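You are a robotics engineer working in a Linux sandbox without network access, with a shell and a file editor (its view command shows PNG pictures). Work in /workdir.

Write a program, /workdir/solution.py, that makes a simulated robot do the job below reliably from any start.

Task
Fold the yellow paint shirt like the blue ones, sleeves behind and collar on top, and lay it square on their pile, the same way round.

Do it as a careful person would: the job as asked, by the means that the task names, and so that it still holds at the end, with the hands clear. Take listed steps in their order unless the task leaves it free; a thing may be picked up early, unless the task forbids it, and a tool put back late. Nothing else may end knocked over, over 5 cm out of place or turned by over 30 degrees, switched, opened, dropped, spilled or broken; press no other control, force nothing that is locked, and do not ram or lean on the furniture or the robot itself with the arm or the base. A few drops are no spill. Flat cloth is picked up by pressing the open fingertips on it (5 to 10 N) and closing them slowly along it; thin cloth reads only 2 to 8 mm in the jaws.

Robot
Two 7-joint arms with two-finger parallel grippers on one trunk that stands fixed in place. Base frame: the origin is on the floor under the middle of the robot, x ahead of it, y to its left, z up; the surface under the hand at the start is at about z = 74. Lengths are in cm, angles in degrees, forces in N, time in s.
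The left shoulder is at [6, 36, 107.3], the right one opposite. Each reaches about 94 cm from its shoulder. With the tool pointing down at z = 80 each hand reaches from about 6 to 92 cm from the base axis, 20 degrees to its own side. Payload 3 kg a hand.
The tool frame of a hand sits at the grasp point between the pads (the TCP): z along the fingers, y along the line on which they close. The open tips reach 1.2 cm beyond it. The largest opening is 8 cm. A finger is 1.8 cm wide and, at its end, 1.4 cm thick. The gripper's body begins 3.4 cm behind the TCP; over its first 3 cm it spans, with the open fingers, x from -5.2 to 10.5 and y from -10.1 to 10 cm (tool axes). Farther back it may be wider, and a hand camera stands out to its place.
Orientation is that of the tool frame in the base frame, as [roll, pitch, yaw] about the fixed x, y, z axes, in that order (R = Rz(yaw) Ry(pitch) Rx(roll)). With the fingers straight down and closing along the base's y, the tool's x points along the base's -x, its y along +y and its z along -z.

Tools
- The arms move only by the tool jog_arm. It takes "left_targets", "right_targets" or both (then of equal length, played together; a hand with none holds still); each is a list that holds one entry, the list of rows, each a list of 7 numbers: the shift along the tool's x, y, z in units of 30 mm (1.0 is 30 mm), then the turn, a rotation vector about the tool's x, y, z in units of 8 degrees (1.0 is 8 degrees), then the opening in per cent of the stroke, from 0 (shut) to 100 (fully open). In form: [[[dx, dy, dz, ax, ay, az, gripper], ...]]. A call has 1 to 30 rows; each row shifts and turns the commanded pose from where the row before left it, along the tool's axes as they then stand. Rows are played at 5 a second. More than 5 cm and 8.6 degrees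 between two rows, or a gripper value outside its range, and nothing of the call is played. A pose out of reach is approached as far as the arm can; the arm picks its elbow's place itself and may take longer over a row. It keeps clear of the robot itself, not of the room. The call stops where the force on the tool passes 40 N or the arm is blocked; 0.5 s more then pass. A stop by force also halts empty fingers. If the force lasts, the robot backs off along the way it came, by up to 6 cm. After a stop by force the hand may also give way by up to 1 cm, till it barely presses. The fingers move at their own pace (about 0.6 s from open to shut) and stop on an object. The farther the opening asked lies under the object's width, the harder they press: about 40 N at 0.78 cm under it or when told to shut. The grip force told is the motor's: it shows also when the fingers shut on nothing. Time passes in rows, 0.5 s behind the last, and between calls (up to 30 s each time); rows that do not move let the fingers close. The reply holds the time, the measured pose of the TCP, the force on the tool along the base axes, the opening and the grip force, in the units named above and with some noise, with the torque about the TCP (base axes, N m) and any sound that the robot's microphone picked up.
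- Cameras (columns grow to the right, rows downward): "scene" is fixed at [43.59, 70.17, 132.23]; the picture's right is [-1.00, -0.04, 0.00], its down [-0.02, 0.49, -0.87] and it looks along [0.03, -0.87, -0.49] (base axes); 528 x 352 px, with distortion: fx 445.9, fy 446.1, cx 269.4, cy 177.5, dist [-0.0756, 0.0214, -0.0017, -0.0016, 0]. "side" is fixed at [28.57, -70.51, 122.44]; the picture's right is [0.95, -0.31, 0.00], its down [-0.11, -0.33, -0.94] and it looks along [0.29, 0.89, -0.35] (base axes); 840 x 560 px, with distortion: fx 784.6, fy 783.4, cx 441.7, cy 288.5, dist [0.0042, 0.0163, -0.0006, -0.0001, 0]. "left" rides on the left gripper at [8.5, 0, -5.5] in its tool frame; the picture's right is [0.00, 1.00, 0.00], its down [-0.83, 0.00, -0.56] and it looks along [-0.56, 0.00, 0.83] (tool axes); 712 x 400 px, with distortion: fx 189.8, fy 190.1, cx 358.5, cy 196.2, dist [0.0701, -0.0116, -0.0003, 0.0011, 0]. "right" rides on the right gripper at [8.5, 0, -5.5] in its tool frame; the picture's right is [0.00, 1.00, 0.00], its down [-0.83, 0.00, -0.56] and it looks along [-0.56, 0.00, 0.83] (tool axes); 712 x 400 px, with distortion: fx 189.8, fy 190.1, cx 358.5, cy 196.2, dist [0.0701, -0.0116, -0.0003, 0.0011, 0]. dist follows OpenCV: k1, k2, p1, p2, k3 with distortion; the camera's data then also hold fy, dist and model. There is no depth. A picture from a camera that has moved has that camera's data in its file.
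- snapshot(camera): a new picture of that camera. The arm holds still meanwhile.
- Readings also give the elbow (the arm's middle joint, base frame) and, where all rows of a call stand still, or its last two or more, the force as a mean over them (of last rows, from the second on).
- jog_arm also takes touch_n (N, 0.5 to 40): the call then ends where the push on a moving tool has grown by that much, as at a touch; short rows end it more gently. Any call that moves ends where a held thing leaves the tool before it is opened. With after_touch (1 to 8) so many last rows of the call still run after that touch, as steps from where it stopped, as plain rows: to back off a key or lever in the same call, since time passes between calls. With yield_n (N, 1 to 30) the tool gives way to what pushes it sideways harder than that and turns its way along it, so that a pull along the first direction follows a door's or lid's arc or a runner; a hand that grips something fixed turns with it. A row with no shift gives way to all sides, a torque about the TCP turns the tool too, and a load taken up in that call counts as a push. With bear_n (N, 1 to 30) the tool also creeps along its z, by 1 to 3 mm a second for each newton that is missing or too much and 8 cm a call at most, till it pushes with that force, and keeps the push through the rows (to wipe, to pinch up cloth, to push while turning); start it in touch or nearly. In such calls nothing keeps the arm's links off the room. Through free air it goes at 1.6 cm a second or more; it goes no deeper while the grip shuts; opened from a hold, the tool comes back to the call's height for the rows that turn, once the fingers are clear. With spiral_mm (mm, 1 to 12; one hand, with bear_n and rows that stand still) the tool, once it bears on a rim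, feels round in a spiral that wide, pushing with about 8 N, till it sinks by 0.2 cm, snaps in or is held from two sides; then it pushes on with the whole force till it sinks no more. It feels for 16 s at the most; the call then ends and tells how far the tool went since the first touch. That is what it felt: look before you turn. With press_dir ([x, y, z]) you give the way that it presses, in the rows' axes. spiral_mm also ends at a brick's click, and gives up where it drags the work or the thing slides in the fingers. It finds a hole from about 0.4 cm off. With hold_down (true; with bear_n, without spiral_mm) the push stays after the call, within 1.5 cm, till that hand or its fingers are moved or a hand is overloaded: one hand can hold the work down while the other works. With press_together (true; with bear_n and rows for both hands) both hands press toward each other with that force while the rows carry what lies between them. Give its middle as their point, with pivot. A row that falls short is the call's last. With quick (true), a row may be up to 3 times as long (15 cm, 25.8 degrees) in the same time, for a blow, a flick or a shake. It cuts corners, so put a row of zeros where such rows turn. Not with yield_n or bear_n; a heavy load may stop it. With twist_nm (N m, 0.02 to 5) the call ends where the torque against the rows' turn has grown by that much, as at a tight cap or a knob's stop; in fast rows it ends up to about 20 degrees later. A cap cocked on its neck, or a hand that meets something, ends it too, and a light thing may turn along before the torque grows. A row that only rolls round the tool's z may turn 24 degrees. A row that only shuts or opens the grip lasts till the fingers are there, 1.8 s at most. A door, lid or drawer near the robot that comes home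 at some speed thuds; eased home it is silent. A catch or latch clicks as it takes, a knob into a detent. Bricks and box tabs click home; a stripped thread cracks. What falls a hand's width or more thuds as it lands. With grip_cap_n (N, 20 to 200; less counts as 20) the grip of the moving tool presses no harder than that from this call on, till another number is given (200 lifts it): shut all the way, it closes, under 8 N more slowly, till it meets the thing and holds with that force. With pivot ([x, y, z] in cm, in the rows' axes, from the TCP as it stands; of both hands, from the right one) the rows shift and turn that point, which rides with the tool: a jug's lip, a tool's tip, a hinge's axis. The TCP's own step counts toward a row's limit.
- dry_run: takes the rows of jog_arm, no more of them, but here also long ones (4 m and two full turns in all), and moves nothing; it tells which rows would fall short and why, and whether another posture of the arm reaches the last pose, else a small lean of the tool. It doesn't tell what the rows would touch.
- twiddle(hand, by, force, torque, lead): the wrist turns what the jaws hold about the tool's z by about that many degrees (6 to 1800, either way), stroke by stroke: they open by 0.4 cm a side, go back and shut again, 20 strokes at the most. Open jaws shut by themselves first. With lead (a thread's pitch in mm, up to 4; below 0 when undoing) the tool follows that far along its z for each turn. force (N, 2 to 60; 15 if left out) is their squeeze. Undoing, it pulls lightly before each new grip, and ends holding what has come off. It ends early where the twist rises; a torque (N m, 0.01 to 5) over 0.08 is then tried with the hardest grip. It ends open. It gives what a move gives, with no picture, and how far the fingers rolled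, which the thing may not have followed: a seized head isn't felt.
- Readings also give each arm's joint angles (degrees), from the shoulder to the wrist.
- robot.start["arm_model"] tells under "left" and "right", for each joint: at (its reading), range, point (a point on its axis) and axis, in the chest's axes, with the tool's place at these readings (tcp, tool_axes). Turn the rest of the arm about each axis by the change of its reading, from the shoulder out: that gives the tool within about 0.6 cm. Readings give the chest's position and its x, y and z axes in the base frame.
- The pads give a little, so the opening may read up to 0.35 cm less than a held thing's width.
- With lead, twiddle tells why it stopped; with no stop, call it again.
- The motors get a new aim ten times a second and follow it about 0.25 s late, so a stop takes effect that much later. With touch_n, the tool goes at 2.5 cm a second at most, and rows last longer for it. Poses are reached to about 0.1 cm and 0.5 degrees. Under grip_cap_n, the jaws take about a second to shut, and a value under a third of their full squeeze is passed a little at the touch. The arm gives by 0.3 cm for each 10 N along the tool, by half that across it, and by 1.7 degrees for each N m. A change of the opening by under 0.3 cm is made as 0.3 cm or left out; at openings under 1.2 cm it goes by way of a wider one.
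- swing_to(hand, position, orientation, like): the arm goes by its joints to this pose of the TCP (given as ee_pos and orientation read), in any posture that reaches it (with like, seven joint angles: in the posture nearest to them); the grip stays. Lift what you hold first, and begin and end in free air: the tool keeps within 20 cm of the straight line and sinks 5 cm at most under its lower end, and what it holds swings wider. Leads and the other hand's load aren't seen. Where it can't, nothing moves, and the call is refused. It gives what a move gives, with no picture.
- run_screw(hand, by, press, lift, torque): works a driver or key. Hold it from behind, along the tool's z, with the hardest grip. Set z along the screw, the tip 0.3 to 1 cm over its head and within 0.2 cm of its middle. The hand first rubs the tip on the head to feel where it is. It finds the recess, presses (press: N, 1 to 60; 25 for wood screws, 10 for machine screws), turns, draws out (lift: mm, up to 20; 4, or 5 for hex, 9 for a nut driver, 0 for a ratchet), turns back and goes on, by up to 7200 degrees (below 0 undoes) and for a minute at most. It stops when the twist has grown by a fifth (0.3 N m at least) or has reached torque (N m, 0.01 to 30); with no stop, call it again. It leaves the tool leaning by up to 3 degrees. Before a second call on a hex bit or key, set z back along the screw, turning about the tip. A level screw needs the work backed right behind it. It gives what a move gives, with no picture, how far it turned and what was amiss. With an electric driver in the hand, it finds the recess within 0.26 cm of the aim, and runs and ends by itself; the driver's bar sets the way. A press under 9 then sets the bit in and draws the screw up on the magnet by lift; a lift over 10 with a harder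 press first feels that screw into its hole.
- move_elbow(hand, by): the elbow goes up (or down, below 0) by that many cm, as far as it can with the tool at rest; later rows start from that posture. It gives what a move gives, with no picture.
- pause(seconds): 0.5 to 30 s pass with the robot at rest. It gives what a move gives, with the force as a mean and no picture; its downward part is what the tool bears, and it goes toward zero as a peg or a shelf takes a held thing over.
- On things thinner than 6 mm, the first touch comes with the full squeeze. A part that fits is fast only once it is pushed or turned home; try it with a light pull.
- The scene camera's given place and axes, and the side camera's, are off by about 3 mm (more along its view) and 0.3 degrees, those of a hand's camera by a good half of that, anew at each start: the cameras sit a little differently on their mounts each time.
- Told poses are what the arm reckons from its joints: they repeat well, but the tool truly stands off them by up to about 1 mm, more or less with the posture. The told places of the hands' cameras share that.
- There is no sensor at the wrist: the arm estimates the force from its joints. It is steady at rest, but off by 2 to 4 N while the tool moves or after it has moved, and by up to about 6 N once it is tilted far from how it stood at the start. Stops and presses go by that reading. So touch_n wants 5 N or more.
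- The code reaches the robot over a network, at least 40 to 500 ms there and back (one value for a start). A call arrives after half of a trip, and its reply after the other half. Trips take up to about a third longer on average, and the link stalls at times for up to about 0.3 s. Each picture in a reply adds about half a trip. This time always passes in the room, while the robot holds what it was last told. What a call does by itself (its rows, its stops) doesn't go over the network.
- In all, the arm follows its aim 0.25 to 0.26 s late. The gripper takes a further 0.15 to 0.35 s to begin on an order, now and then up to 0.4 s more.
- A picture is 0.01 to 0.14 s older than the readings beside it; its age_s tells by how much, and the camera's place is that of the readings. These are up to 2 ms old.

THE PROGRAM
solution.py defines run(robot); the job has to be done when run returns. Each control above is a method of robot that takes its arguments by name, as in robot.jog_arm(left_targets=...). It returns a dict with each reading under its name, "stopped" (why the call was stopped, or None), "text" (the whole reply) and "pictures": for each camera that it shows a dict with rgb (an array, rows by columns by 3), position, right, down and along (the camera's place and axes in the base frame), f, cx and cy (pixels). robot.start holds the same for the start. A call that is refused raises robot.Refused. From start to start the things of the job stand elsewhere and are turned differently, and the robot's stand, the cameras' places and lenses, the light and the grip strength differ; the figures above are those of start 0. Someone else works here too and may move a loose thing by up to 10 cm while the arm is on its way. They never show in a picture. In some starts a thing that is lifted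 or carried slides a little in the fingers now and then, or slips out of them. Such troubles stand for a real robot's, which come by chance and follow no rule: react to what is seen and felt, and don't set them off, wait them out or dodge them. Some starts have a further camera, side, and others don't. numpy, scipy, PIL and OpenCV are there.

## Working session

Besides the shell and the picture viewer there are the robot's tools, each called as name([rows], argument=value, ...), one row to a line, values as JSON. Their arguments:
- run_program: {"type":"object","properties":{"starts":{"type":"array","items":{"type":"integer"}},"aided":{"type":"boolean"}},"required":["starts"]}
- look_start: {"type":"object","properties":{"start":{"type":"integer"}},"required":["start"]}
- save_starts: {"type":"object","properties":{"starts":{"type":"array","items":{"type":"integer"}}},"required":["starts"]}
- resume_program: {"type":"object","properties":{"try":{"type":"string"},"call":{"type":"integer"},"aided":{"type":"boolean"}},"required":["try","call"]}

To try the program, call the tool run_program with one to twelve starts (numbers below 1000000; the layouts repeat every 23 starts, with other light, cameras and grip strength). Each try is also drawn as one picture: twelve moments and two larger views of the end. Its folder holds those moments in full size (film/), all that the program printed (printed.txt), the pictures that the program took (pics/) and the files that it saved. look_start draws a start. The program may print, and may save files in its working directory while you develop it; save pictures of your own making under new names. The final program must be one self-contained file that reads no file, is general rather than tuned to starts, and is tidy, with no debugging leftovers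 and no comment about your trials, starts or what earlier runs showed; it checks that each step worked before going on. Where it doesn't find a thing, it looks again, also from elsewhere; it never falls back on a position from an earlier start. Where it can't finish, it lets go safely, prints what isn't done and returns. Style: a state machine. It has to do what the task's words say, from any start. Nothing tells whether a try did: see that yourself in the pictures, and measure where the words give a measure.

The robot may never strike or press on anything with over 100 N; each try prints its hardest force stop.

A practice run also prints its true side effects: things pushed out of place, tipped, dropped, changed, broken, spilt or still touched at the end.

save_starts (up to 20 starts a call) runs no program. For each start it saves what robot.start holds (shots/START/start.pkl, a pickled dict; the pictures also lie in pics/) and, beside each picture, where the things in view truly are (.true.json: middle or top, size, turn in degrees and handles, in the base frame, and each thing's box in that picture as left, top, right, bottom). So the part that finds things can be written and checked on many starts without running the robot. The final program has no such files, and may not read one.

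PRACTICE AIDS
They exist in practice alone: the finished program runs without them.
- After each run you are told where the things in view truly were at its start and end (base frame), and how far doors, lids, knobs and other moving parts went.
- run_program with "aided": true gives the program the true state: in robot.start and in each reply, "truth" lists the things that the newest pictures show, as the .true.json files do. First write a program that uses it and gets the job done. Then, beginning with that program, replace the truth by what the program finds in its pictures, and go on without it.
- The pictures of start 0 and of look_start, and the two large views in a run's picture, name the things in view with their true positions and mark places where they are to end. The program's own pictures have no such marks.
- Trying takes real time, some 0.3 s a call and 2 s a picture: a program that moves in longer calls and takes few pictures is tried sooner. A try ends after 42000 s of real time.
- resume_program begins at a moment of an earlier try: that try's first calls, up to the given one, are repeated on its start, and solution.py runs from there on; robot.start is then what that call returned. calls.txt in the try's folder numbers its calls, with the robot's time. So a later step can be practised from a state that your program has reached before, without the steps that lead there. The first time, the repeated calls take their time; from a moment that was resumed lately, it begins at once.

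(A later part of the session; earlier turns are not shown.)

```bash
cd /workdir && cat src/c_arms.py src/d_poses.py
```

```text
# ---------------------------------------------------------------- arms

HOLDS_CLOTH = 0.15       # the least jaw gap with cloth in it


class Trouble(Exception):
    """A step did not work."""


class Arms:
    """Both arms, moved through waypoints: dicts of hand -> (position, rotation[, opening])."""

    def __init__(self, robot):
        self.robot, self.reading = robot, robot.start
        self.opening = {h: 0.0 if self.gap(h) < 1.2 else min(100.0, self.gap(h) / 0.08) for h in HANDS}

    def gap(self, hand):
        return self.reading[hand + "_finger_gap"]

    def holds(self, hand):
        return self.opening[hand] == 0 and self.gap(hand) >= HOLDS_CLOTH

    def position(self, hand):
        return np.array(self.reading[hand + "_ee_pos"], float)

    def rotation(self, hand):
        return Rotation.from_euler("xyz", self.reading[hand + "_orientation"], degrees=True).as_matrix()

    def pose(self, hand):
        return self.position(hand), self.rotation(hand)

    def raised(self, hand, z):
        return np.append(self.position(hand)[:2], z), self.rotation(hand)

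    def rows(self, hand, poses, limited=True):
        position, rotation = self.pose(hand)
        rows = []
        for goal, turned, opening in poses:
            shift = rotation.T @ (goal - position)
            turn = Rotation.from_matrix(rotation.T @ turned).as_rotvec(degrees=True)
            if limited:
                shift *= min(1, 4.9 / max(np.linalg.norm(shift), 1e-9))
                turn *= min(1, 8.5 / max(np.linalg.norm(turn), 1e-9))
            rows.append([float(n) for n in (*shift / 3, *turn / 8, np.clip(opening, 0, 100))])
            position = position + rotation @ shift
            rotation = rotation @ Rotation.from_rotvec(turn, degrees=True).as_matrix()
        return [rows]

    def tracks(self, ways, step, turn):
        """The waypoints cut into rows of at most that step and turn."""
        now = {h: (*self.pose(h), self.opening[h]) for h in ways[0]}
        tracks = {h: [] for h in now}
        for way in ways:
            goal = {h: (*way[h], now[h][2])[:3] for h in now}
            spin = {h: Rotation.from_matrix(now[h][1].T @ goal[h][1]).as_rotvec() for h in now}
            count = int(np.ceil(max(max(np.linalg.norm(goal[h][0] - now[h][0]) / step,
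                                        np.degrees(np.linalg.norm(spin[h])) / turn, 1) for h in now)))
            for h, (position, rotation, opening) in now.items():
                tracks[h] += [(position + t * (goal[h][0] - position),
                               rotation @ Rotation.from_rotvec(t * spin[h]).as_matrix(),
                               opening + t * (goal[h][2] - opening))
                              for t in np.arange(1, count + 1) / count]
            now = goal
        return tracks

    def move(self, *ways, step=4.5, turn=8.0):
        """Follow the waypoints; where an arm stalls at a row, go on with the next few."""
        tracks, stalls = self.tracks(ways, step, turn), 0
        while True:
            part = {h: track[:30] for h, track in tracks.items()}
            self.jog({h: self.rows(h, poses) for h, poses in part.items()})
            stopped = self.reading["stopped"]
            if any(self.opening[h] == 0 and not self.holds(h) for h in part):
                raise Trouble("the shirt slipped out of the fingers")
            if stopped and "near the" not in stopped and "left the tool" not in stopped:
                raise Trouble(stopped)
            misses = np.max([[np.linalg.norm(self.position(h) - pose[0]) for pose in poses]
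                             for h, poses in part.items()], axis=0)
            arrived = misses[-1] < 1.2 and not stopped
            stalls += not arrived
            if stalls > 3:
                raise Trouble(f"a move ended {misses[-1]:.1f} cm short")
            done = len(misses) if arrived else min(misses.argmin() + 1, len(misses) - 1)
            tracks = {h: track[done:] for h, track in tracks.items()}
            if not all(tracks.values()):
                return

    def grip(self, hands, opening, rows=1, **options):
        self.jog({h: [[[0.0] * 6 + [float(o)] for o in np.linspace(self.opening[h], opening, rows + 1)[1:]]]
                  for h in hands}, **options)

    def jog(self, rows, **options):
        self.reading = self.robot.jog_arm(**{h + "_targets": r for h, r in rows.items()}, **options)
        for hand, played in rows.items():
            self.opening[hand] = played[0][-1][6]

    def reaches(self, *ways):
        rows = {h + "_targets": self.rows(h, [(*way[h][:2], 50) for way in ways], limited=False)
                for h in ways[0]}
        return "fall short" not in self.robot.dry_run(**rows)["text"]


# ---------------------------------------------------------------- hand poses

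SHOULDER = {"left": np.array([6, 36, 107.3]), "right": np.array([6, -36, 107.3])}
SIDE = {"left": 1, "right": -1}
HAND_LENGTH, WRIST_OFFSET = 20.7, 8.8
LONGEST_ARM, SHORTEST_ARM = 71.1, 36.5     # from shoulder to wrist, with a margin

SIDE_GRIP_U = (2.0, 39.5)     # where the right and the left hand hold the side fold
SIDE_FOLD_V = 8.5             # the side folds, from the middle line
TAPER = 0.55                  # their angle to it, as the shoulders spread a little in the air
CROSS_FOLD_U = 20.4           # the cross fold, from the hem
CROSS_GRIP_V = 5.2            # where the hands hold it, from the middle line
# The cross fold's way over the pile, as (u, height, lean of the fingers).
LOOKING = (2, 24, 40)
LAYING = ((10.5, 23, 50), (9.5, 20, 50), (3.5, 15, 45), (-4, 7, 35), (-6.8, 4.3, 32), (-8.5, 2.8, 30))
LEAVING = ((-9.8, 4.2, 28), (-9, 9, 25))


@dataclass
class Style:
    """One of several postures for two hands that work close together."""
    left_roll: float
    right_roll: float
    lean: float


STYLES = (Style(26, 25, 0.55), Style(36, 32, 0), Style(20, 25, 1))


def along_side(line, z, tilt=0.0):
    """The hands at the two ends of a side fold, cameras outward, fingers tilted to the left."""
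    half = (SIDE_GRIP_U[1] - SIDE_GRIP_U[0]) / 2
    return {"left": (line.at(half, 0, z), about(line.u, tilt) @ down(line.heading - 180)),
            "right": (line.at(-half, 0, z), about(line.u, tilt) @ down(line.heading))}


def leaning(place, hand, lean, roll):
    """Fingers that close along u, lean toward the collar and are rolled inward."""
    return (about(place.v, -lean) @ about(place.u, -SIDE[hand] * roll)
            @ down(place.heading - SIDE[hand] * 90))


def across(line, z):
    """The hands on the cross fold, cameras outward and rolled apart."""
    return {h: (line.at(0, SIDE[h] * CROSS_GRIP_V, z), leaning(line, h, 0, 15)) for h in HANDS}


def from_shoulder(hand, position, rotation):
    """The vector from the shoulder to the back of the hand."""
    return position - HAND_LENGTH * rotation[:, 2] - SHOULDER[hand]


def stretch(hand, position, rotation):
    """The least distance from shoulder to wrist that this pose allows."""
    arm = from_shoulder(hand, position, rotation)
    along = arm @ rotation[:, 2]
    return np.hypot(along, np.sqrt(arm @ arm - along ** 2) - WRIST_OFFSET)


def left_over_pile(pile, point, style):
    """The left hand rolled as far as its reach needs, and by how much it must still be set back."""
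    u, height, lean = point
    lean = lean if height > 10 else lean * style.lean
    for back in np.arange(0, 25, 0.25):
        for roll in np.linspace(style.left_roll, 42, 7):
            pose = pile.at(u - back, CROSS_GRIP_V, PILE_TOP + height), leaning(pile, "left", lean, roll)
            if stretch("left", *pose) <= LONGEST_ARM:
                return pose, back
    return pose, back


def over_pile(pile, point, style):
    """The cross fold held over the pile."""
    u, height, lean = point
    left, back = left_over_pile(pile, point, style)
    position = pile.at(u - back, -CROSS_GRIP_V, PILE_TOP + height)
    for right_lean in np.linspace(min(lean, 30), 0, 13):
        right = position, leaning(pile, "right", right_lean, style.right_roll)
        if np.linalg.norm(from_shoulder("right", *right)) >= SHORTEST_ARM:
            break
    return {"left": left, "right": right}


def shortfall(pile):
    """By how much the left hand falls short of the way over the pile."""
    return max(left_over_pile(pile, point, STYLES[0])[1] for point in LAYING)


def opened(way, opening):
    return {hand: (*pose[:2], opening) for hand, pose in way.items()}
```

```bash
cd /workdir && cat src/a_geometry.py src/b_vision.py
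```

```text
"""Fold the yellow shirt like the blue ones and lay it on their pile.

Both hands pinch the left fold line, lay the shirt face down and roll it back,
which puts both sleeves behind.  They then pinch the strip across its middle,
so that it hangs folded in half, and lay it on the pile, collar first.
Lengths are in cm and angles in degrees.  In a shirt's own frame, u runs from
the hem (or the fold) to the collar and v to the left.
"""
from contextlib import suppress
from dataclasses import dataclass

import cv2
import numpy as np
from scipy.ndimage import map_coordinates
from scipy.spatial.transform import Rotation

HANDS = ("left", "right")
UP = np.array([0.0, 0.0, 1.0])
TABLE = 74.0


def mirrored(half):
    """A symmetric outline, anticlockwise, from its left half."""
    half = np.array(half, float)
    return np.vstack([half * [1, -1], half[-2::-1]])


def ellipse(u, along, across):
    t = np.linspace(0, 2 * np.pi, 24, endpoint=False)
    return np.c_[u + along * np.cos(t), across * np.sin(t)]


# The open shirt, from the middle of its hem.
SHIRT = mirrored([(0, 16.6), (26, 16.6), (24.7, 20.3), (33.6, 25.7),
                  (40.6, 14), (44.6, 5.5), (43.4, 0)])
SHIRT_LENGTH = 44.6
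# A folded shirt of the pile, from its middle.
FOLDED = mirrored([(-11.2, 7.8), (-9.5, 9.2), (8.6, 9.0), (11.1, 5.2), (10.2, 0)])
FOLDED_PRINT_U = -4.8
FOLDED_SIZE = (22.9, 18.9)
PILE_TOP = TABLE + 4.2


# ---------------------------------------------------------------- geometry

def unit(angle):
    return np.array([np.cos(np.radians(angle)), np.sin(np.radians(angle)), 0.0])


def about(axis, angle):
    return Rotation.from_rotvec(np.radians(angle) * np.asarray(axis)).as_matrix()


def down(yaw):
    """Fingers down; at yaw 0 they close along y and the camera is behind them."""
    return about(UP, yaw) @ np.diag([-1.0, 1.0, -1.0])


def wrap(angle):
    return (angle + 180) % 360 - 180


@dataclass
class Place:
    """A point on the table and a heading."""
    x: float
    y: float
    heading: float

    @property
    def u(self):
        return unit(self.heading)

    @property
    def v(self):
        return unit(self.heading + 90)

    @property
    def pose(self):
        return np.array([[self.x, self.y, self.heading]])

    def at(self, u, v, z=0.0):
        return np.array([self.x, self.y, z]) + u * self.u + v * self.v

    def moved(self, u, v, turn=0.0):
        return Place(*self.at(u, v)[:2], self.heading + turn)

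    def local(self, points):
        return (np.asarray(points)[..., :2] - [self.x, self.y]) @ np.c_[self.u[:2], self.v[:2]]

    def halfway_to(self, other):
        return Place((self.x + other.x) / 2, (self.y + other.y) / 2,
                     self.heading + wrap(other.heading - self.heading) / 2)

    def differs(self, other, shift, turn):
        return (np.hypot(self.x - other.x, self.y - other.y) > shift
                or abs(wrap(self.heading - other.heading)) > turn)

    def __str__(self):
        return f"({self.x:.1f}, {self.y:.1f}) at {self.heading:.1f} degrees"


# ---------------------------------------------------------------- vision

CELL = 0.25
MAP_X = np.arange(10, 95, CELL)
MAP_Y = np.arange(-85, 65, CELL)
MAP_GRID = np.stack(np.meshgrid(MAP_X, MAP_Y, indexing="ij"), axis=-1)


def hsv_of(rgb):
    return cv2.split(cv2.cvtColor(rgb.astype(np.float32) / 255, cv2.COLOR_RGB2HSV))


@dataclass
class Tint:
    """The limits between colours under one camera's colour cast."""
    hue: float = 36.5               # between wood and yellow cloth
    saturation: float = 0.31        # between white things and wood


def tint_of(picture):
    """The colour limits, if the picture shows both wood and yellow cloth."""
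    hue, saturation, value = hsv_of(cv2.GaussianBlur(picture["rgb"], (0, 0), 1.5))
    warm = (saturation > 0.35) & (value > 0.2) & (hue > 15) & (hue < 65)
    hue, saturation = hue[warm], saturation[warm]
    if hue.size < 2000:
        return None
    split = np.mean(np.percentile(hue, [5, 95]))
    for _ in range(10):
        wood, cloth = hue[hue <= split], hue[hue > split]
        if min(wood.size, cloth.size) < 500:
            return None
        wood, cloth = np.median(wood), np.median(cloth)
        split = (wood + cloth) / 2
    return Tint(split, 0.6 * np.median(saturation[hue <= split])) if cloth > 1.3 * wood else None


class TopView:
    """A hand camera's picture redrawn from above on a level plane, sorted by colour."""

    def __init__(self, picture, tint, z):
        self.eye, self.z = np.asarray(picture["position"], float), z
        ray = np.dstack([MAP_GRID, np.full(MAP_GRID.shape[:2], z)]) - self.eye
        depth = np.maximum(ray @ picture["along"], 1e-3)
        x, y = ray @ picture["right"] / depth, ray @ picture["down"] / depth
        x, y = np.clip(x, -3, 3), np.clip(y, -3, 3)
        k1, k2, p1, p2, k3 = picture.get("dist", np.zeros(5))
        r2 = x * x + y * y
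        gain = 1 + r2 * (k1 + r2 * (k2 + r2 * k3))
        col = picture["cx"] + picture["f"] * (x * gain + 2 * p1 * x * y + p2 * (r2 + 2 * x * x))
        row = picture["cy"] + picture.get("fy", picture["f"]) * (
            y * gain + p1 * (r2 + 2 * y * y) + 2 * p2 * x * y)
        rows, cols = picture["rgb"].shape[:2]
        gripper = (y > 0.62) | ((y > 0.22) & (np.abs(x) < 0.25 + 1.5 * y))
        self.seen = (r2 < 3.5) & ~gripper & (col > 1) & (col < cols - 2) & (row > 1) & (row < rows - 2)
        self.rgb = cv2.remap(cv2.GaussianBlur(picture["rgb"], (0, 0), 0.7),
                             np.where(self.seen, col, -9).astype(np.float32),
                             np.where(self.seen, row, -9).astype(np.float32), cv2.INTER_LINEAR)
        hue, saturation, value = hsv_of(self.rgb)
        lit = self.seen & (value > 0.1)
        self.yellow = lit & (saturation > tint.saturation + 0.09) & (hue > tint.hue) & (hue < 75)
        self.wood = lit & (saturation > tint.saturation) & (hue > 12) & (hue <= tint.hue)
        self.blue = self.seen & (value > 0.05) & (saturation > 0.2) & (hue > 170) & (hue < 235)
        self.pale = self.seen & (value > 0.35) & (saturation <= tint.saturation) & ~self.blue


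def largest(mask):
    """The largest patch of a mask, with its holes filled."""
    mask = cv2.morphologyEx(mask.astype(np.uint8), cv2.MORPH_OPEN, np.ones((3, 3), np.uint8))
    contours, _ = cv2.findContours(mask, cv2.RETR_EXTERNAL, cv2.CHAIN_APPROX_NONE)
    patch = np.zeros_like(mask)
    if contours:
        cv2.drawContours(patch, [max(contours, key=cv2.contourArea)], 0, 1, cv2.FILLED)
    return patch > 0


def area(mask):
    return np.count_nonzero(mask) * CELL ** 2


def placed(outline, poses):
    """An outline at many poses (x, y, heading): an array of poses by points by 2."""
    turn = np.radians(poses[:, 2:3])
    c, s = np.cos(turn), np.sin(turn)
    return np.stack([poses[:, :1] + c * outline[:, 0] - s * outline[:, 1],
                     poses[:, 1:2] + s * outline[:, 0] + c * outline[:, 1]], axis=-1)


def densified(outline, spacing=1.0):
    ends = np.roll(outline, -1, axis=0)
    return np.vstack([np.linspace(a, b, int(np.ceil(np.linalg.norm(b - a) / spacing)), endpoint=False)
                      for a, b in zip(outline, ends)])


class Evidence:
    """A signed map that can be summed inside outlines, by Green's theorem."""

    def __init__(self, weights):
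        weights = cv2.GaussianBlur(weights.astype(np.float32), (0, 0), 1.0)
        self.running = (np.cumsum(weights, axis=0) - weights / 2) * CELL

    def inside(self, outlines):
        step = np.roll(outlines, -1, axis=1) - outlines
        cells = (outlines + step / 2 - [MAP_X[0], MAP_Y[0]]) / CELL
        sums = map_coordinates(self.running, np.moveaxis(cells, -1, 0), order=1, mode="nearest")
        return (sums * step[..., 1]).sum(axis=1)


def best_place(score, guesses):
    """Climb from the best few guesses to the pose with the highest score."""
    moves = np.stack(np.meshgrid(*[(0, -1, 1)] * 3), axis=-1).reshape(-1, 3) * [1, 1, 2.5]
    found = []
    for pose in guesses[np.argsort(-score(guesses))[:4]]:
        for size in (2, 1, 0.5, 0.25, 0.12, 0.06):
            for _ in range(12):
                scores = score(pose + size * moves)
                if scores.argmax() == 0:
                    break
                pose = pose + size * moves[scores.argmax()]
        found.append((scores.max(), *pose))
    _, x, y, heading = max(found)
    return Place(x, y, wrap(heading))


def guesses_round(mask, middle_u):
    """Poses of any heading that put a thing's middle near the middle of a mask."""
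    x, y = MAP_GRID[mask].mean(axis=0)
    shifts = (-6, -3, 0, 3, 6)
    return np.array([[x + dx - middle_u * unit(a)[0], y + dy - middle_u * unit(a)[1], a]
                     for a in range(-180, 180, 10) for dx in shifts for dy in shifts])


def mask_of(outline, place):
    points = placed(outline, place.pose)[0]
    cells = (points - [MAP_X[0], MAP_Y[0]]) / CELL
    mask = np.zeros(MAP_GRID.shape[:2], np.uint8)
    cv2.fillPoly(mask, [np.round(cells[:, ::-1] * 16).astype(np.int32)], 1, shift=4)
    return mask > 0


def cloth_votes(views):
    """Above 0 where the views show yellow cloth, below 0 where they show table or pile."""
    return sum(v.yellow.astype(float) - v.wood - v.blue for v in views)


def cloth_score(votes, outline):
    """A function that tells, for many poses of an outline, the area of cloth less that of table in it."""
    evidence, outline = Evidence(np.clip(votes, -1, 1)), densified(outline)
    return lambda poses: evidence.inside(placed(outline, poses))


def lies_at(views, outline, place):
    """Whether the cloth shows in this outline, and fits no place nearby clearly better."""
    score = cloth_score(cloth_votes(views), outline)
    here, best = score(place.pose), score(best_place(score, place.pose).pose)
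    return here[0] > 200 and best[0] - here[0] < 100


def find_shirt(views):
    """Where the open shirt lies, and how well it fills its outline (0 to 1)."""
    votes = cloth_votes(views)
    cloth = largest(votes > 0)
    if area(cloth) < 300:
        return None, 0.0
    place = best_place(cloth_score(votes, SHIRT), guesses_round(cloth, 23))
    model = mask_of(SHIRT, place)
    wrong = area(model & (votes < 0)) + area(cloth & ~model)
    return place, area(cloth & model) / (area(cloth & model) + wrong)


def find_pile(views, near=None):
    """Where the pile's top shirt lies, and which share of it shows (0 to 1)."""
    blue = largest(np.any([v.blue for v in views], axis=0))
    if area(blue) < 60:
        return None, 0.0
    rim, emblem = densified(FOLDED, 0.7), ellipse(FOLDED_PRINT_U, 5.1, 6.6)
    cues = []
    for view in views:
        top = view.blue | (view.pale & filled_hull(blue))
        cues.append((view, Evidence(top.astype(float) - view.wood - 0.5 * (view.pale & ~top)),
                     Evidence((view.pale & top).astype(float) - view.blue)))

    def on_plane(view, points, z):
        return view.eye[:2] + (points - view.eye[:2]) * (view.eye[2] - view.z) / (view.eye[2] - z)

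    def score(poses):
        edge, total = placed(rim, poses), 0.0
        along = np.roll(edge, -1, axis=1) - np.roll(edge, 1, axis=1)
        for view, body, white in cues:
            facing = ((view.eye[:2] - edge) * along[..., ::-1] * [1, -1]).sum(axis=-1) > 0
            shape = np.where(facing[..., None], on_plane(view, edge, TABLE + 0.6),
                             on_plane(view, edge, PILE_TOP - 1.2))
            total += body.inside(shape)
            total += white.inside(on_plane(view, placed(emblem, poses), PILE_TOP - 0.4))
        return total

    guesses = guesses_round(blue, 0)
    if near is not None:
        guesses = guesses[np.abs(wrap(guesses[:, 2] - near.heading)) < 45]
    place = best_place(score, guesses)
    model = mask_of(FOLDED, place)
    shown = np.any([v.blue | v.pale for v in views], axis=0) & filled_hull(blue)
    return place, area(shown & model) / area(model)


def filled_hull(mask):
    hull = np.zeros(mask.shape, np.uint8)
    cv2.fillConvexPoly(hull, cv2.convexHull(cv2.findNonZero(mask.astype(np.uint8))), 1)
    return hull > 0


@dataclass
class Packet:
    """The shirt when partly or wholly folded: its frame is at its middle."""
    place: Place
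    length: float
    width: float
    fill: float
    print_at: np.ndarray
    print_area: float
    points: np.ndarray      # all of its cloth, in the base frame

    @property
    def outline(self):
        return np.array([(-1, -1), (1, -1), (1, 1), (-1, 1)]) * [self.length / 2, self.width / 2]

    def __str__(self):
        return f"{self.length:.1f} by {self.width:.1f} cm at {self.place}"


def find_packet(views, heading):
    """The folded cloth's outline, with its long axis near the given heading."""
    votes = cloth_votes(views)
    mask = largest(cv2.morphologyEx((votes > 0).astype(np.uint8), cv2.MORPH_CLOSE,
                                    np.ones((5, 5), np.uint8)))
    if area(mask) < 150:
        return None
    mask |= filled_hull(mask) & (votes == 0)
    points = MAP_GRID[mask]

    def bounds(angle):
        return np.percentile(Place(0, 0, angle).local(points[::3]), [0.7, 99.3], axis=0)

    heading = min(heading + np.arange(-30, 30.1, 3), key=lambda a: np.prod(np.ptp(bounds(a), axis=0)))
    heading = min(heading + np.arange(-3, 3.1, 0.5), key=lambda a: np.prod(np.ptp(bounds(a), axis=0)))
    low, high = bounds(heading)
    length, width = (high - low) / 0.986
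    place = Place(0, 0, heading).moved(*(low + high) / 2)
    white = largest(mask & (votes <= 0) & np.any([v.pale for v in views], axis=0))
    print_at = place.local(MAP_GRID[white]).mean(axis=0) if white.any() else np.zeros(2)
    return Packet(place, length, width, area(mask) / (length * width), print_at, area(white), points)
```

```bash
cd /workdir && cat dev/build.sh dev/debug.py dev/layouts.py dev/var.py dev/e25.py dev/meas.py dev/tops.py; cat dev/endpiles.json
```

```text
#!/bin/bash
# build.sh [extra files...]
cd /workdir; cat src/[a-z]_*.py "$@" > solution.py; python3 -m py_compile solution.py && echo built


# ---- dev logging
_LOG=open('log.txt','w')
def _log(*a,**k): print(*a,file=_LOG,flush=True)
class _Spy:
    def __init__(s, robot): s._r = robot; s.n = 0; s.lastT = None
    def __getattr__(s, k):
        f = getattr(s._r, k)
        if k in ('start', 'Refused'): return f
        def g(**kw):
            r = f(**kw); s.n += 1
            if k == 'dry_run': _log(f'  [{s.n}] dry', r['text'][:200].replace('\n', ' / ')); return r
            if k != 'snapshot':
                _log(f'  [{s.n}]', r['t'], *[f'{a}={b}' for a, b in kw.items() if 'targets' not in a], r['stopped'] or '',
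                      *[f"| {h[0]} {np.round(r[h+'_ee_pos'],1).tolist()} Fz{r[h+'_ft_force'][2]} g{r[h+'_finger_gap']}" for h in HANDS], flush=True)
                extra = [l for l in r['text'].split('\n') if not l.startswith(('left', 'right', 'chest', 't:', 'stops so'))]
                if extra: _log('     ', extra)
            elif 'truth' in r:
                y = [t for t in r['truth'] if 'yellow' in t['name']]
                if y and (s.lastT != s.n - 1): _log(f'  [{s.n}] T', *[f"{a}={b}" for a, b in y[0].items() if a not in ('name', 'lies_open')])
                if y: s.lastT = s.n
            return r
        return g
_run = run
def run(robot): _run(_Spy(robot))
def _traced(name,show):
    f=globals()[name]
    def g(*a,**k):
        r=f(*a,**k); _log('   >',name,show(r,*a)); return r
    globals()[name]=g
def _gain(r,views,outline,place):
    sc=cloth_score(cloth_votes(views),outline); b=best_place(sc,place.pose)
    return r,np.round([sc(place.pose)[0],sc(b.pose)[0]-sc(place.pose)[0],*place.local(b.at(0,0)),b.heading-place.heading],1)
_traced('lies_at',_gain)
_traced('find_shirt',lambda r,*a:f'{r[0]} {r[1]:.2f}')
_traced('find_pile',lambda r,*a:f'{r[0]} {r[1]:.2f}')
_traced('find_packet',lambda r,*a:r and f'{r} fill {r.fill:.2f} print {r.print_area:.0f} {np.round(r.print_at,1)}')
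_traced('faults_of',lambda r,p,q,b:(r,np.round(q.local(p.place.at(0,0)),1),b))
_check=Job.check
def check(self):
    r=_check(self)
    for c in ('side','scene'):
        with suppress(Exception): self.robot.snapshot(camera=c)
    return r
Job.check=check
LAYOUTS=[[34.8, 5.7, -3.9, 45.4, -40.8, 31.0], [27.9, 14.7, 3.0, 47.5, -37.7, -27.0], [30.2, 3.4, 8.5, 53.1, -45.6, 28.0], [35.2, 7.1, -6.4, 55.5, -41.2, 15.0], [32.8, 10.6, -9.1, 53.1, -42.8, 27.0], [37.2, 1.2, 16.5, 48.1, -35.0, -27.0], [26.5, 1.3, -1.8, 43.7, -43.1, -4.0], [37.0, 1.9, 21.3, 49.5, -37.3, 25.0], [33.2, 9.4, -9.7, 52.9, -41.6, -3.0], [34.5, 20.2, -19.4, 47.5, -37.7, 0.0], [28.1, -7.2, -1.5, 43.3, -48.7, -5.0], [32.0, 11.5, -12.4, 50.0, -44.2, -10.0], [30.8, 5.8, -5.4, 45.1, -36.7, -10.0], [29.1, 2.8, 1.8, 51.4, -38.4, 1.0], [29.1, 3.0, -1.0, 54.1, -46.3, -17.0], [31.1, 0.3, 0.9, 60.7, -50.6, 5.0], [27.6, 1.0, 1.9, 53.8, -41.3, 26.0], [30.4, 14.8, 0.2, 53.7, -36.7, -23.0], [32.7, 4.7, -9.9, 47.0, -44.4, 13.0], [34.2, 10.0, 2.7, 52.8, -39.5, -18.0], [30.6, 11.6, -9.2, 42.6, -40.3, 15.0], [34.5, -7.4, 3.3, 42.6, -40.2, 3.0], [34.4, 3.0, 11.2, 51.5, -39.3, -20.0]]

def fail_pinch():
    f=Job.pinch; n=[0]
    def pinch(self,least):
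        if least==HOLDS_FLAPS and not n[0]: n[0]=1; least=5
        f(self,least)
    Job.pinch=pinch
def force_refold():
    f=find_packet; n=[0]
    def g(views,h):
        r=f(views,h)
        if r and r.length>40 and not n[0]: n[0]=1; r.fill=0.9
        return r
    globals()['find_packet']=g
def false_pile(dx,dy,a):
    f=Job.carry
    def carry(self):
        if not self.setbacks: self.pile=Place(self.pile.x+dx,self.pile.y+dy,self.pile.heading+a)
        return f(self)
    Job.carry=carry
def false_shirt():
    f=Job.take_side
    def take_side(self):
        if not self.setbacks:
            sh=lambda p:Place(p.x+3,p.y-5,p.heading)
            self.line=sh(self.line); self.footprint=(SHIRT,sh(self.footprint[1]))
        return f(self)
    Job.take_side=take_side
def force_pats():
    globals().update(MOST_OVERHANG=-0.9,MOST_PATS=2)
def force_draw():
    f=Job.take_side
    def take_side(self): return f(self) if self.draws else self.draw_nearer
    Job.take_side=take_side
def force_fetch(n):
    f=Job.take_middle; g=shortfall
    def take_middle(self):
        if not self.fetches:
            y=self.pile.y; globals()['shortfall']=lambda p: max(0,n-(p.y-y))
            return self.fetch_pile
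        globals()['shortfall']=g
        return f(self)
    Job.take_middle=take_middle
VARIANTS={21:force_draw,18:force_draw,7:force_draw,9:force_draw,17:lambda:force_fetch(12),22:lambda:force_fetch(14),2:lambda:force_fetch(10),10:lambda:force_fetch(8)}
_run2=run
def run(robot):
    b=max([t for t in robot.start['truth'] if 'blue' in t['name']],key=lambda t:t['centre'][2])
    i=int(np.argmin([np.hypot(L[3]-b['centre'][0],L[4]-b['centre'][1])+abs(L[5]-b['yaw']-90) for L in LAYOUTS]))
    _log('layout',i); VARIANTS.get(i,lambda:0)()
    _run2(robot)

def fk(model,q):
    pts=np.array(model['point']+[model['tcp']],float); ax=np.array(model['axis'],float)
    for i in range(7):
        R=about(ax[i]/np.linalg.norm(ax[i]),q[i]-model['at'][i]); c=pts[i].copy()
        pts[i+1:]=(pts[i+1:]-c)@R.T+c; ax[i+1:]=ax[i+1:]@R.T
    return pts+[0,0,107.3]
def chain(p): return np.vstack([np.linspace(p[i],p[i+1],12) for i in (2,3,5)]+[np.linspace(p[6],(p[6]+p[7])/2,4)])
def run(robot):
    J=Job(robot); A=J.arms; f=open('log.txt','w'); P=lambda *a:print(*a,file=f,flush=True); M=robot.start['arm_model']
    def show(tag):
        r=A.reading; p={h:fk(M[h],r[h+'_joint angles']) for h in HANDS}; a,b=chain(p['left']),chain(p['right'])
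        d=np.linalg.norm(a[:,None]-b,axis=2); k=np.unravel_index(d.argmin(),d.shape)
        P(tag.ljust(10),'%.1f'%d.min(),[int(x) for x in k],*[f"| {h[0]} {np.round(r[h+'_joint angles']).astype(int).tolist()} e{np.round(r[h+'_elbow']).astype(int).tolist()}" for h in HANDS],[l for l in r['text'].split('\n') if 'leant' in l])
    sh,m=find_shirt(J.views(TABLE+.3)); line=sh.moved(np.mean(SIDE_GRIP_U),SIDE_FOLD_V,-TAPER); s=Place(50.7,15.2,2)
    H=3; show('start')
    for n in range(3):
        A.move({"left":(np.array([58,25,98]),down(-90),50),"right":(np.array([42,-10,98]),down(line.heading),50)},along_side(line,TABLE+12),along_side(line,TABLE+4)); show('side')
        held=lambda right,height,tilt=0,turn=0: along_side(BOARD.moved(0,-right,turn),TABLE+max(height,5),tilt)
        far=43; end=far+1.6-4*SIDE_FOLD_V; tb=lambda short,h:held(end+short,h,turn=-4*TAPER)
        A.move(along_side(line.moved(0,-4),TABLE+26),held(3,37,20),held(0,37,20),step=3); show('high')
        A.move(held(2,35.5,20),held(8,32,20),held(far-6,8),held(far,3.5),step=2.2); show('far')
        A.move(held(far-7,9.5),tb(6,9.5),tb(1,4.2),tb(0,2.6),step=2.2); show('back')
        mid=BOARD.moved(1.5,-end-SIDE_FOLD_V)
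        A.move(tb(-1.7,4),tb(-1.7,12),{h:(mid.at(0,17*SIDE[h],TABLE+30),leaning(mid,h,0,0),100) for h in HANDS}); show('look')
        line=Place(51,23,1)
        LIKE={'left':[-11,-14,17,138,5,55,-85],'right':[7,7,29,115,-4,58,-55]}
        for h in HANDS:
            t=A.reading['t']
            try: A.reading=robot.swing_to(hand=h,position=A.reading[h+'_ee_pos'],orientation=A.reading[h+'_orientation'],like=LIKE[h]); show('swung %.1f'%(A.reading['t']-t)); P('    ',A.reading['stopped'],A.position(h))
            except robot.Refused as e: P('refused',e)
    A.move(opened(across(s,TABLE+15),90)); show('across15'); A.move(across(s,TABLE+4)); show('ACROSS')
    for g in (4.8,4.4,4.0,3.6,3.2,2.8):
        globals()['CROSS_GRIP_V']=g
        P(g,A.reaches(across(s,TABLE+4),across(s,TABLE+27)))
        A.move(across(s,TABLE+4),step=0.3); show('g%.1f'%g)
        if 'leant' in A.reading['text']: break
# meas.py runs... : full extents of the laid shirt in the true pile's frame, from the last top view
import sys,glob,json,re; sys.path.insert(0,'dev'); sys.path.insert(0,'.')
from vis import load
import numpy as np
ns={}; exec(''.join(open(f'src/{n}.py').read() for n in ('a_geometry','b_vision')),ns); globals().update({k:v for k,v in ns.items() if not k.startswith('__')})
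exec(open('dev/layouts.py').read()); END=json.load(open('dev/endpiles.json'))
R=[]
for d in sorted(sum([glob.glob(f'runs/{r}') for r in sys.argv[1:]],[])):
    run,s=re.findall(r'\d+',d)[:2]; L=END.get(f'{run}_{s}',LAYOUTS[int(s)%23][3:]); pile=Place(*L)
    p=load(sorted(glob.glob(d+'/pics/*right.png'))[-1]); v=TopView(p,tint_of(p) or Tint(),79.5)
    m=largest(v.yellow); q=pile.local(MAP_GRID[m]); lo,hi=q.min(0)-.1,q.max(0)+.1
    w=lambda a,b:np.ptp(q[(q[:,0]>a)&(q[:,0]<b),1])+.2
    k=find_packet([v],pile.heading); e=np.r_[lo,hi]-[-11.45,-9.45,11.45,9.45]
    R.append([*(hi-lo),w(-9,-5),w(4,10),k.place.heading-pile.heading,np.abs(e).max(),k.fill])
    print(d[5:].ljust(17),'L%-2d size %.1f x %.1f  fold w %.1f shoulder w %.1f skew %4.1f worst edge %.1f fill %.2f'%(int(s)%23,*R[-1]),' edges near/right/far/left',np.round(e,1))
print('mean',np.round(np.mean(R,0),2),'sd',np.round(np.std(R,0),2))
# tops.py run starts... : last top view in the frame of the pile's true end place (parsed from log or given file)
import sys,glob,re,json; sys.path.insert(0,'dev')
from ends import *
run=sys.argv[1]; cols=[]
END=json.load(open('dev/endpiles.json'))
for s in sys.argv[2:]:
    d=f'runs/{run}_start{s}'; fs=sorted(glob.glob(d+'/pics/*right.png')); L=END.get(f'{run}_{s}',LAYOUTS[int(s)%23][3:])
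    im=np.ascontiguousarray(own(load(fs[-1]),*L,79.2,17,14)); cv2.putText(im,d[5:],(4,14),0,.5,(255,255,255)); cols.append(im)
while len(cols)%4: cols.append(cols[0]*0)
save('dev/m1.png',np.vstack([np.hstack(cols[k:k+4]) for k in range(0,len(cols),4)]))
{"020_1164": [53.1, -46.7, -19], "020_1165": [60.0, -51.1, 3], "020_460014": [53.2, -46.9, -19], "020_460015": [60.4, -51.2, 2], "021_1164": [53.2, -46.7, -19], "023_4614": [53.3, -46.6, -19]}
```

```bash
cd /workdir && ls runs | grep -E '^0(29|30|31)' ; cat runs/031_*/printed.txt | head -60; cat dev/e22.py; cat dev/sweep.txt | head -50
```

```text
029_start6902
029_start6906
029_start6907
029_start6909
029_start6910
029_start6914
029_start6915
029_start6916
029_start6917
029_start6918
029_start6921
029_start6922
030_start0
030_start1
030_start21
030_start6
030_start7
030_start9
031_start6
031_start9
Traceback (most recent call last):
  File "solution.py", line 958, in run
    A.move(across(s,TABLE+4),step=0.3); show('g%.1f'%g)
    ~~~~~~^^^^^^^^^^^^^^^^^^^^^^^^^^^^
  File "solution.py", line 430, in move
    raise Trouble(stopped)
<run_path>.Trouble: stopped in row 4 (right hand): the force on the tool passed its limit at 43 N (the readings are from after the stop) (hand on the other arm); the commanded pose is now the measured one
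Traceback (most recent call last):
  File "solution.py", line 958, in run
    A.move(across(s,TABLE+4),step=0.3); show('g%.1f'%g)
    ~~~~~~^^^^^^^^^^^^^^^^^^^^^^^^^^^^
  File "solution.py", line 430, in move
    raise Trouble(stopped)
<run_path>.Trouble: stopped in row 4 (left hand): the force on the tool passed its limit at 44 N (the readings are from after the stop) (hand on the other arm); the commanded pose is now the measured one

import re
def dry(A,ways):
    rows={h+'_targets':A.rows(h,[(*w[h][:2],50) for w in ways],limited=False) for h in ways[0]}
    try: t=A.robot.dry_run(**rows)['text'].replace('\n',' / ')
    except A.robot.Refused as e: return 'REFUSED '+str(e)[:100]
    if 'fall short' not in t: return ''
    t=re.sub(r'; (another|no clear)[^/]*','',t).replace(' hand would fall short','').replace('the arm would meet','meet').replace('every row is in reach','OK')
    return t[:300]
def run(robot):
    J=Job(robot); A=J.arms; f=open('log.txt','w'); rng=np.random.default_rng(int(abs(A.position('left')[0])*100))
    P=lambda *a:print(*a,file=f,flush=True)
    held=lambda right,height,tilt=0:along_side(BOARD.moved(0,-right),TABLE+height,tilt)
    for i in range(70):
        c=Place(rng.uniform(48,62),rng.uniform(-11,19),rng.uniform(-26,26)); sh=c.moved(-23.2,0)
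        line=sh.moved(np.mean(SIDE_GRIP_U),SIDE_FOLD_V,-TAPER)
        r=dry(A,[{"left":(np.array([58,25,98]),down(-90),50),"right":(np.array([42,-10,98]),down(line.heading),50)},along_side(line,TABLE+12),along_side(line,TABLE+1.5),along_side(line.moved(0,-4),TABLE+26),held(3,37,20),held(0,37,20)])
        P('SHIRT',c,r or 'ok')
    J.line=s=Place(50.5,15.5,3)
    A.move({h:(s.at(0,17*SIDE[h],TABLE+30),leaning(s,h,0,0),100) for h in HANDS},opened(across(s,TABLE+15),90))
    far=[]
    for i in range(70):
        J.pile=pile=Place(rng.uniform(40,63),rng.uniform(-54,-32),rng.uniform(-35,35)); note=''
        for k in range(3):
            if shortfall(J.pile)<2.8 and J.choose_style(*J.way_to_pile()): break
            goals=[J.pile.moved(0,sft) for sft in range(4,21)]
            J.pile=next((g for g in goals if shortfall(g)<1),goals[-1]); note+=f' slide {pile.local(J.pile.at(0,0))[1]:.0f}'
        else: note+=' FAIL'
        q=J.pile
        r=dry(A,[*J.way_to_pile(),*J.over_pile(LOOKING,*LAYING,*LEAVING),{"left":(np.array([q.x,q.y+24,PILE_TOP+20]),leaning(q,"left",15,25)),"right":(q.at(-3,-10,PILE_TOP+20),leaning(q,"right",0,10))},{"left":OUTLOOKS[0]["left"],"right":(q.at(-1,0,PILE_TOP+29),down(q.heading))}])
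        P('PILE',pile,STYLES.index(J.style),note,r or 'ok'); far.append((pile,q))
    A.move(opened(across(s,TABLE+28),90),opened({"left":OUTLOOKS[0]["left"],"right":(np.array([50,-42,107]),down(0))},100))
    for pile,q in far:
        view=lambda p:{"right":(p.at(-1,0,PILE_TOP+29),down(p.heading))}
        if q is not pile:
            for a,b in ((pile,q),(q,pile)):
                st=b.local(a.at(0,0))[1]; side=np.sign(st); R=leaning(b,"right",0,15 if side<0 else -32)
                be=lambda v,g,h:{"right":(b.at(0,v+side*(10.3+g),TABLE+h),R)}
                r=dry(A,[view(a),be(st,4.5,20),be(st,3.5,1.75),be(0,0,1.75),be(0,4.5,20),view(b)])
                P('SLIDE',a,'to',b,r or 'ok')
        for side in (-1,1):
            be=lambda v,h:{"right":(q.at(6.5,side*v,PILE_TOP+h),leaning(q,"right",0,-15*side))}
            r=dry(A,[view(q),be(14,12),be(14,1.8),be(8.2,1.8),be(14,14),view(q)])
            P('PAT',q,side,r or 'ok')
SHIRT (51.1, 6.3) at -25.6 degrees ok
SHIRT (49.6, 1.8) at 25.2 degrees ok
SHIRT (50.4, 18.0) at -18.6 degrees ok
SHIRT (48.2, -10.3) at 20.5 degrees ok
SHIRT (53.0, 15.0) at -25.2 degrees ok
SHIRT (56.5, 18.0) at -21.0 degrees ok
SHIRT (57.7, 13.7) at 22.6 degrees ok
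SHIRT (58.7, 13.8) at -16.2 degrees ok
SHIRT (54.9, 12.0) at -23.6 degrees ok
SHIRT (59.3, -10.1) at 13.9 degrees ok
SHIRT (50.4, 3.9) at 11.6 degrees ok
SHIRT (49.8, -4.2) at -14.6 degrees ok
SHIRT (56.2, -10.6) at -23.8 degrees left: row 2, 3, 4, 5 (row 2: meet the other arm; short by 2.3 cm and 6.0 degrees/ right: row 2, 3, 4, 5, 6 (row 2: meet the other arm; short by 0.4 cm and 0.0 degrees
SHIRT (55.4, 2.1) at 22.7 degrees ok
SHIRT (57.9, 15.3) at -7.6 degrees ok
SHIRT (59.3, -1.8) at 8.3 degrees ok
SHIRT (49.6, 14.7) at 7.0 degrees ok
SHIRT (50.0, 0.6) at -10.6 degrees ok
SHIRT (59.9, 0.2) at -12.4 degrees ok
SHIRT (49.3, -5.4) at -13.9 degrees ok
SHIRT (55.3, -2.7) at -25.5 degrees ok
SHIRT (57.5, 12.2) at 20.0 degrees ok
SHIRT (49.0, 16.1) at 25.5 degrees ok
SHIRT (58.2, -6.5) at -20.0 degrees left: row 2, 3, 4 (row 2: the arm is stretched; short by 0.4 cm and 1.0 degrees
SHIRT (56.4, 15.3) at 14.9 degrees ok
SHIRT (54.3, 10.9) at 25.7 degrees ok
SHIRT (54.2, -2.8) at 2.1 degrees ok
SHIRT (55.3, -6.3) at -23.0 degrees left: row 4 (row 4: meet the other arm; short by 1.9 cm and 0.0 degrees
SHIRT (49.0, 0.8) at -6.4 degrees ok
SHIRT (56.4, 18.0) at -15.1 degrees ok
SHIRT (59.6, 0.0) at 26.0 degrees ok
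SHIRT (54.2, 1.5) at -17.4 degrees ok
SHIRT (49.3, -3.7) at -19.5 degrees ok
SHIRT (48.2, 7.0) at -6.8 degrees ok
SHIRT (51.1, 9.2) at 11.0 degrees ok
SHIRT (52.4, 11.7) at 4.6 degrees ok
SHIRT (59.3, 13.7) at -21.2 degrees ok
SHIRT (55.8, 12.5) at 4.0 degrees ok
SHIRT (53.5, 5.7) at 20.3 degrees ok
SHIRT (53.8, 3.7) at -5.0 degrees ok
SHIRT (54.2, 0.9) at -3.5 degrees ok
SHIRT (59.1, 3.1) at -8.9 degrees ok
SHIRT (53.9, 5.5) at -14.5 degrees ok
SHIRT (49.1, 12.8) at 12.7 degrees ok
SHIRT (55.9, 16.7) at -19.8 degrees ok
SHIRT (57.0, -5.8) at -12.5 degrees ok
SHIRT (48.6, 3.6) at -14.9 degrees ok
SHIRT (57.2, 17.9) at 13.3 degrees ok
SHIRT (61.5, -0.6) at 22.4 degrees ok
SHIRT (62.0, 1.7) at 6.9 degrees ok
```

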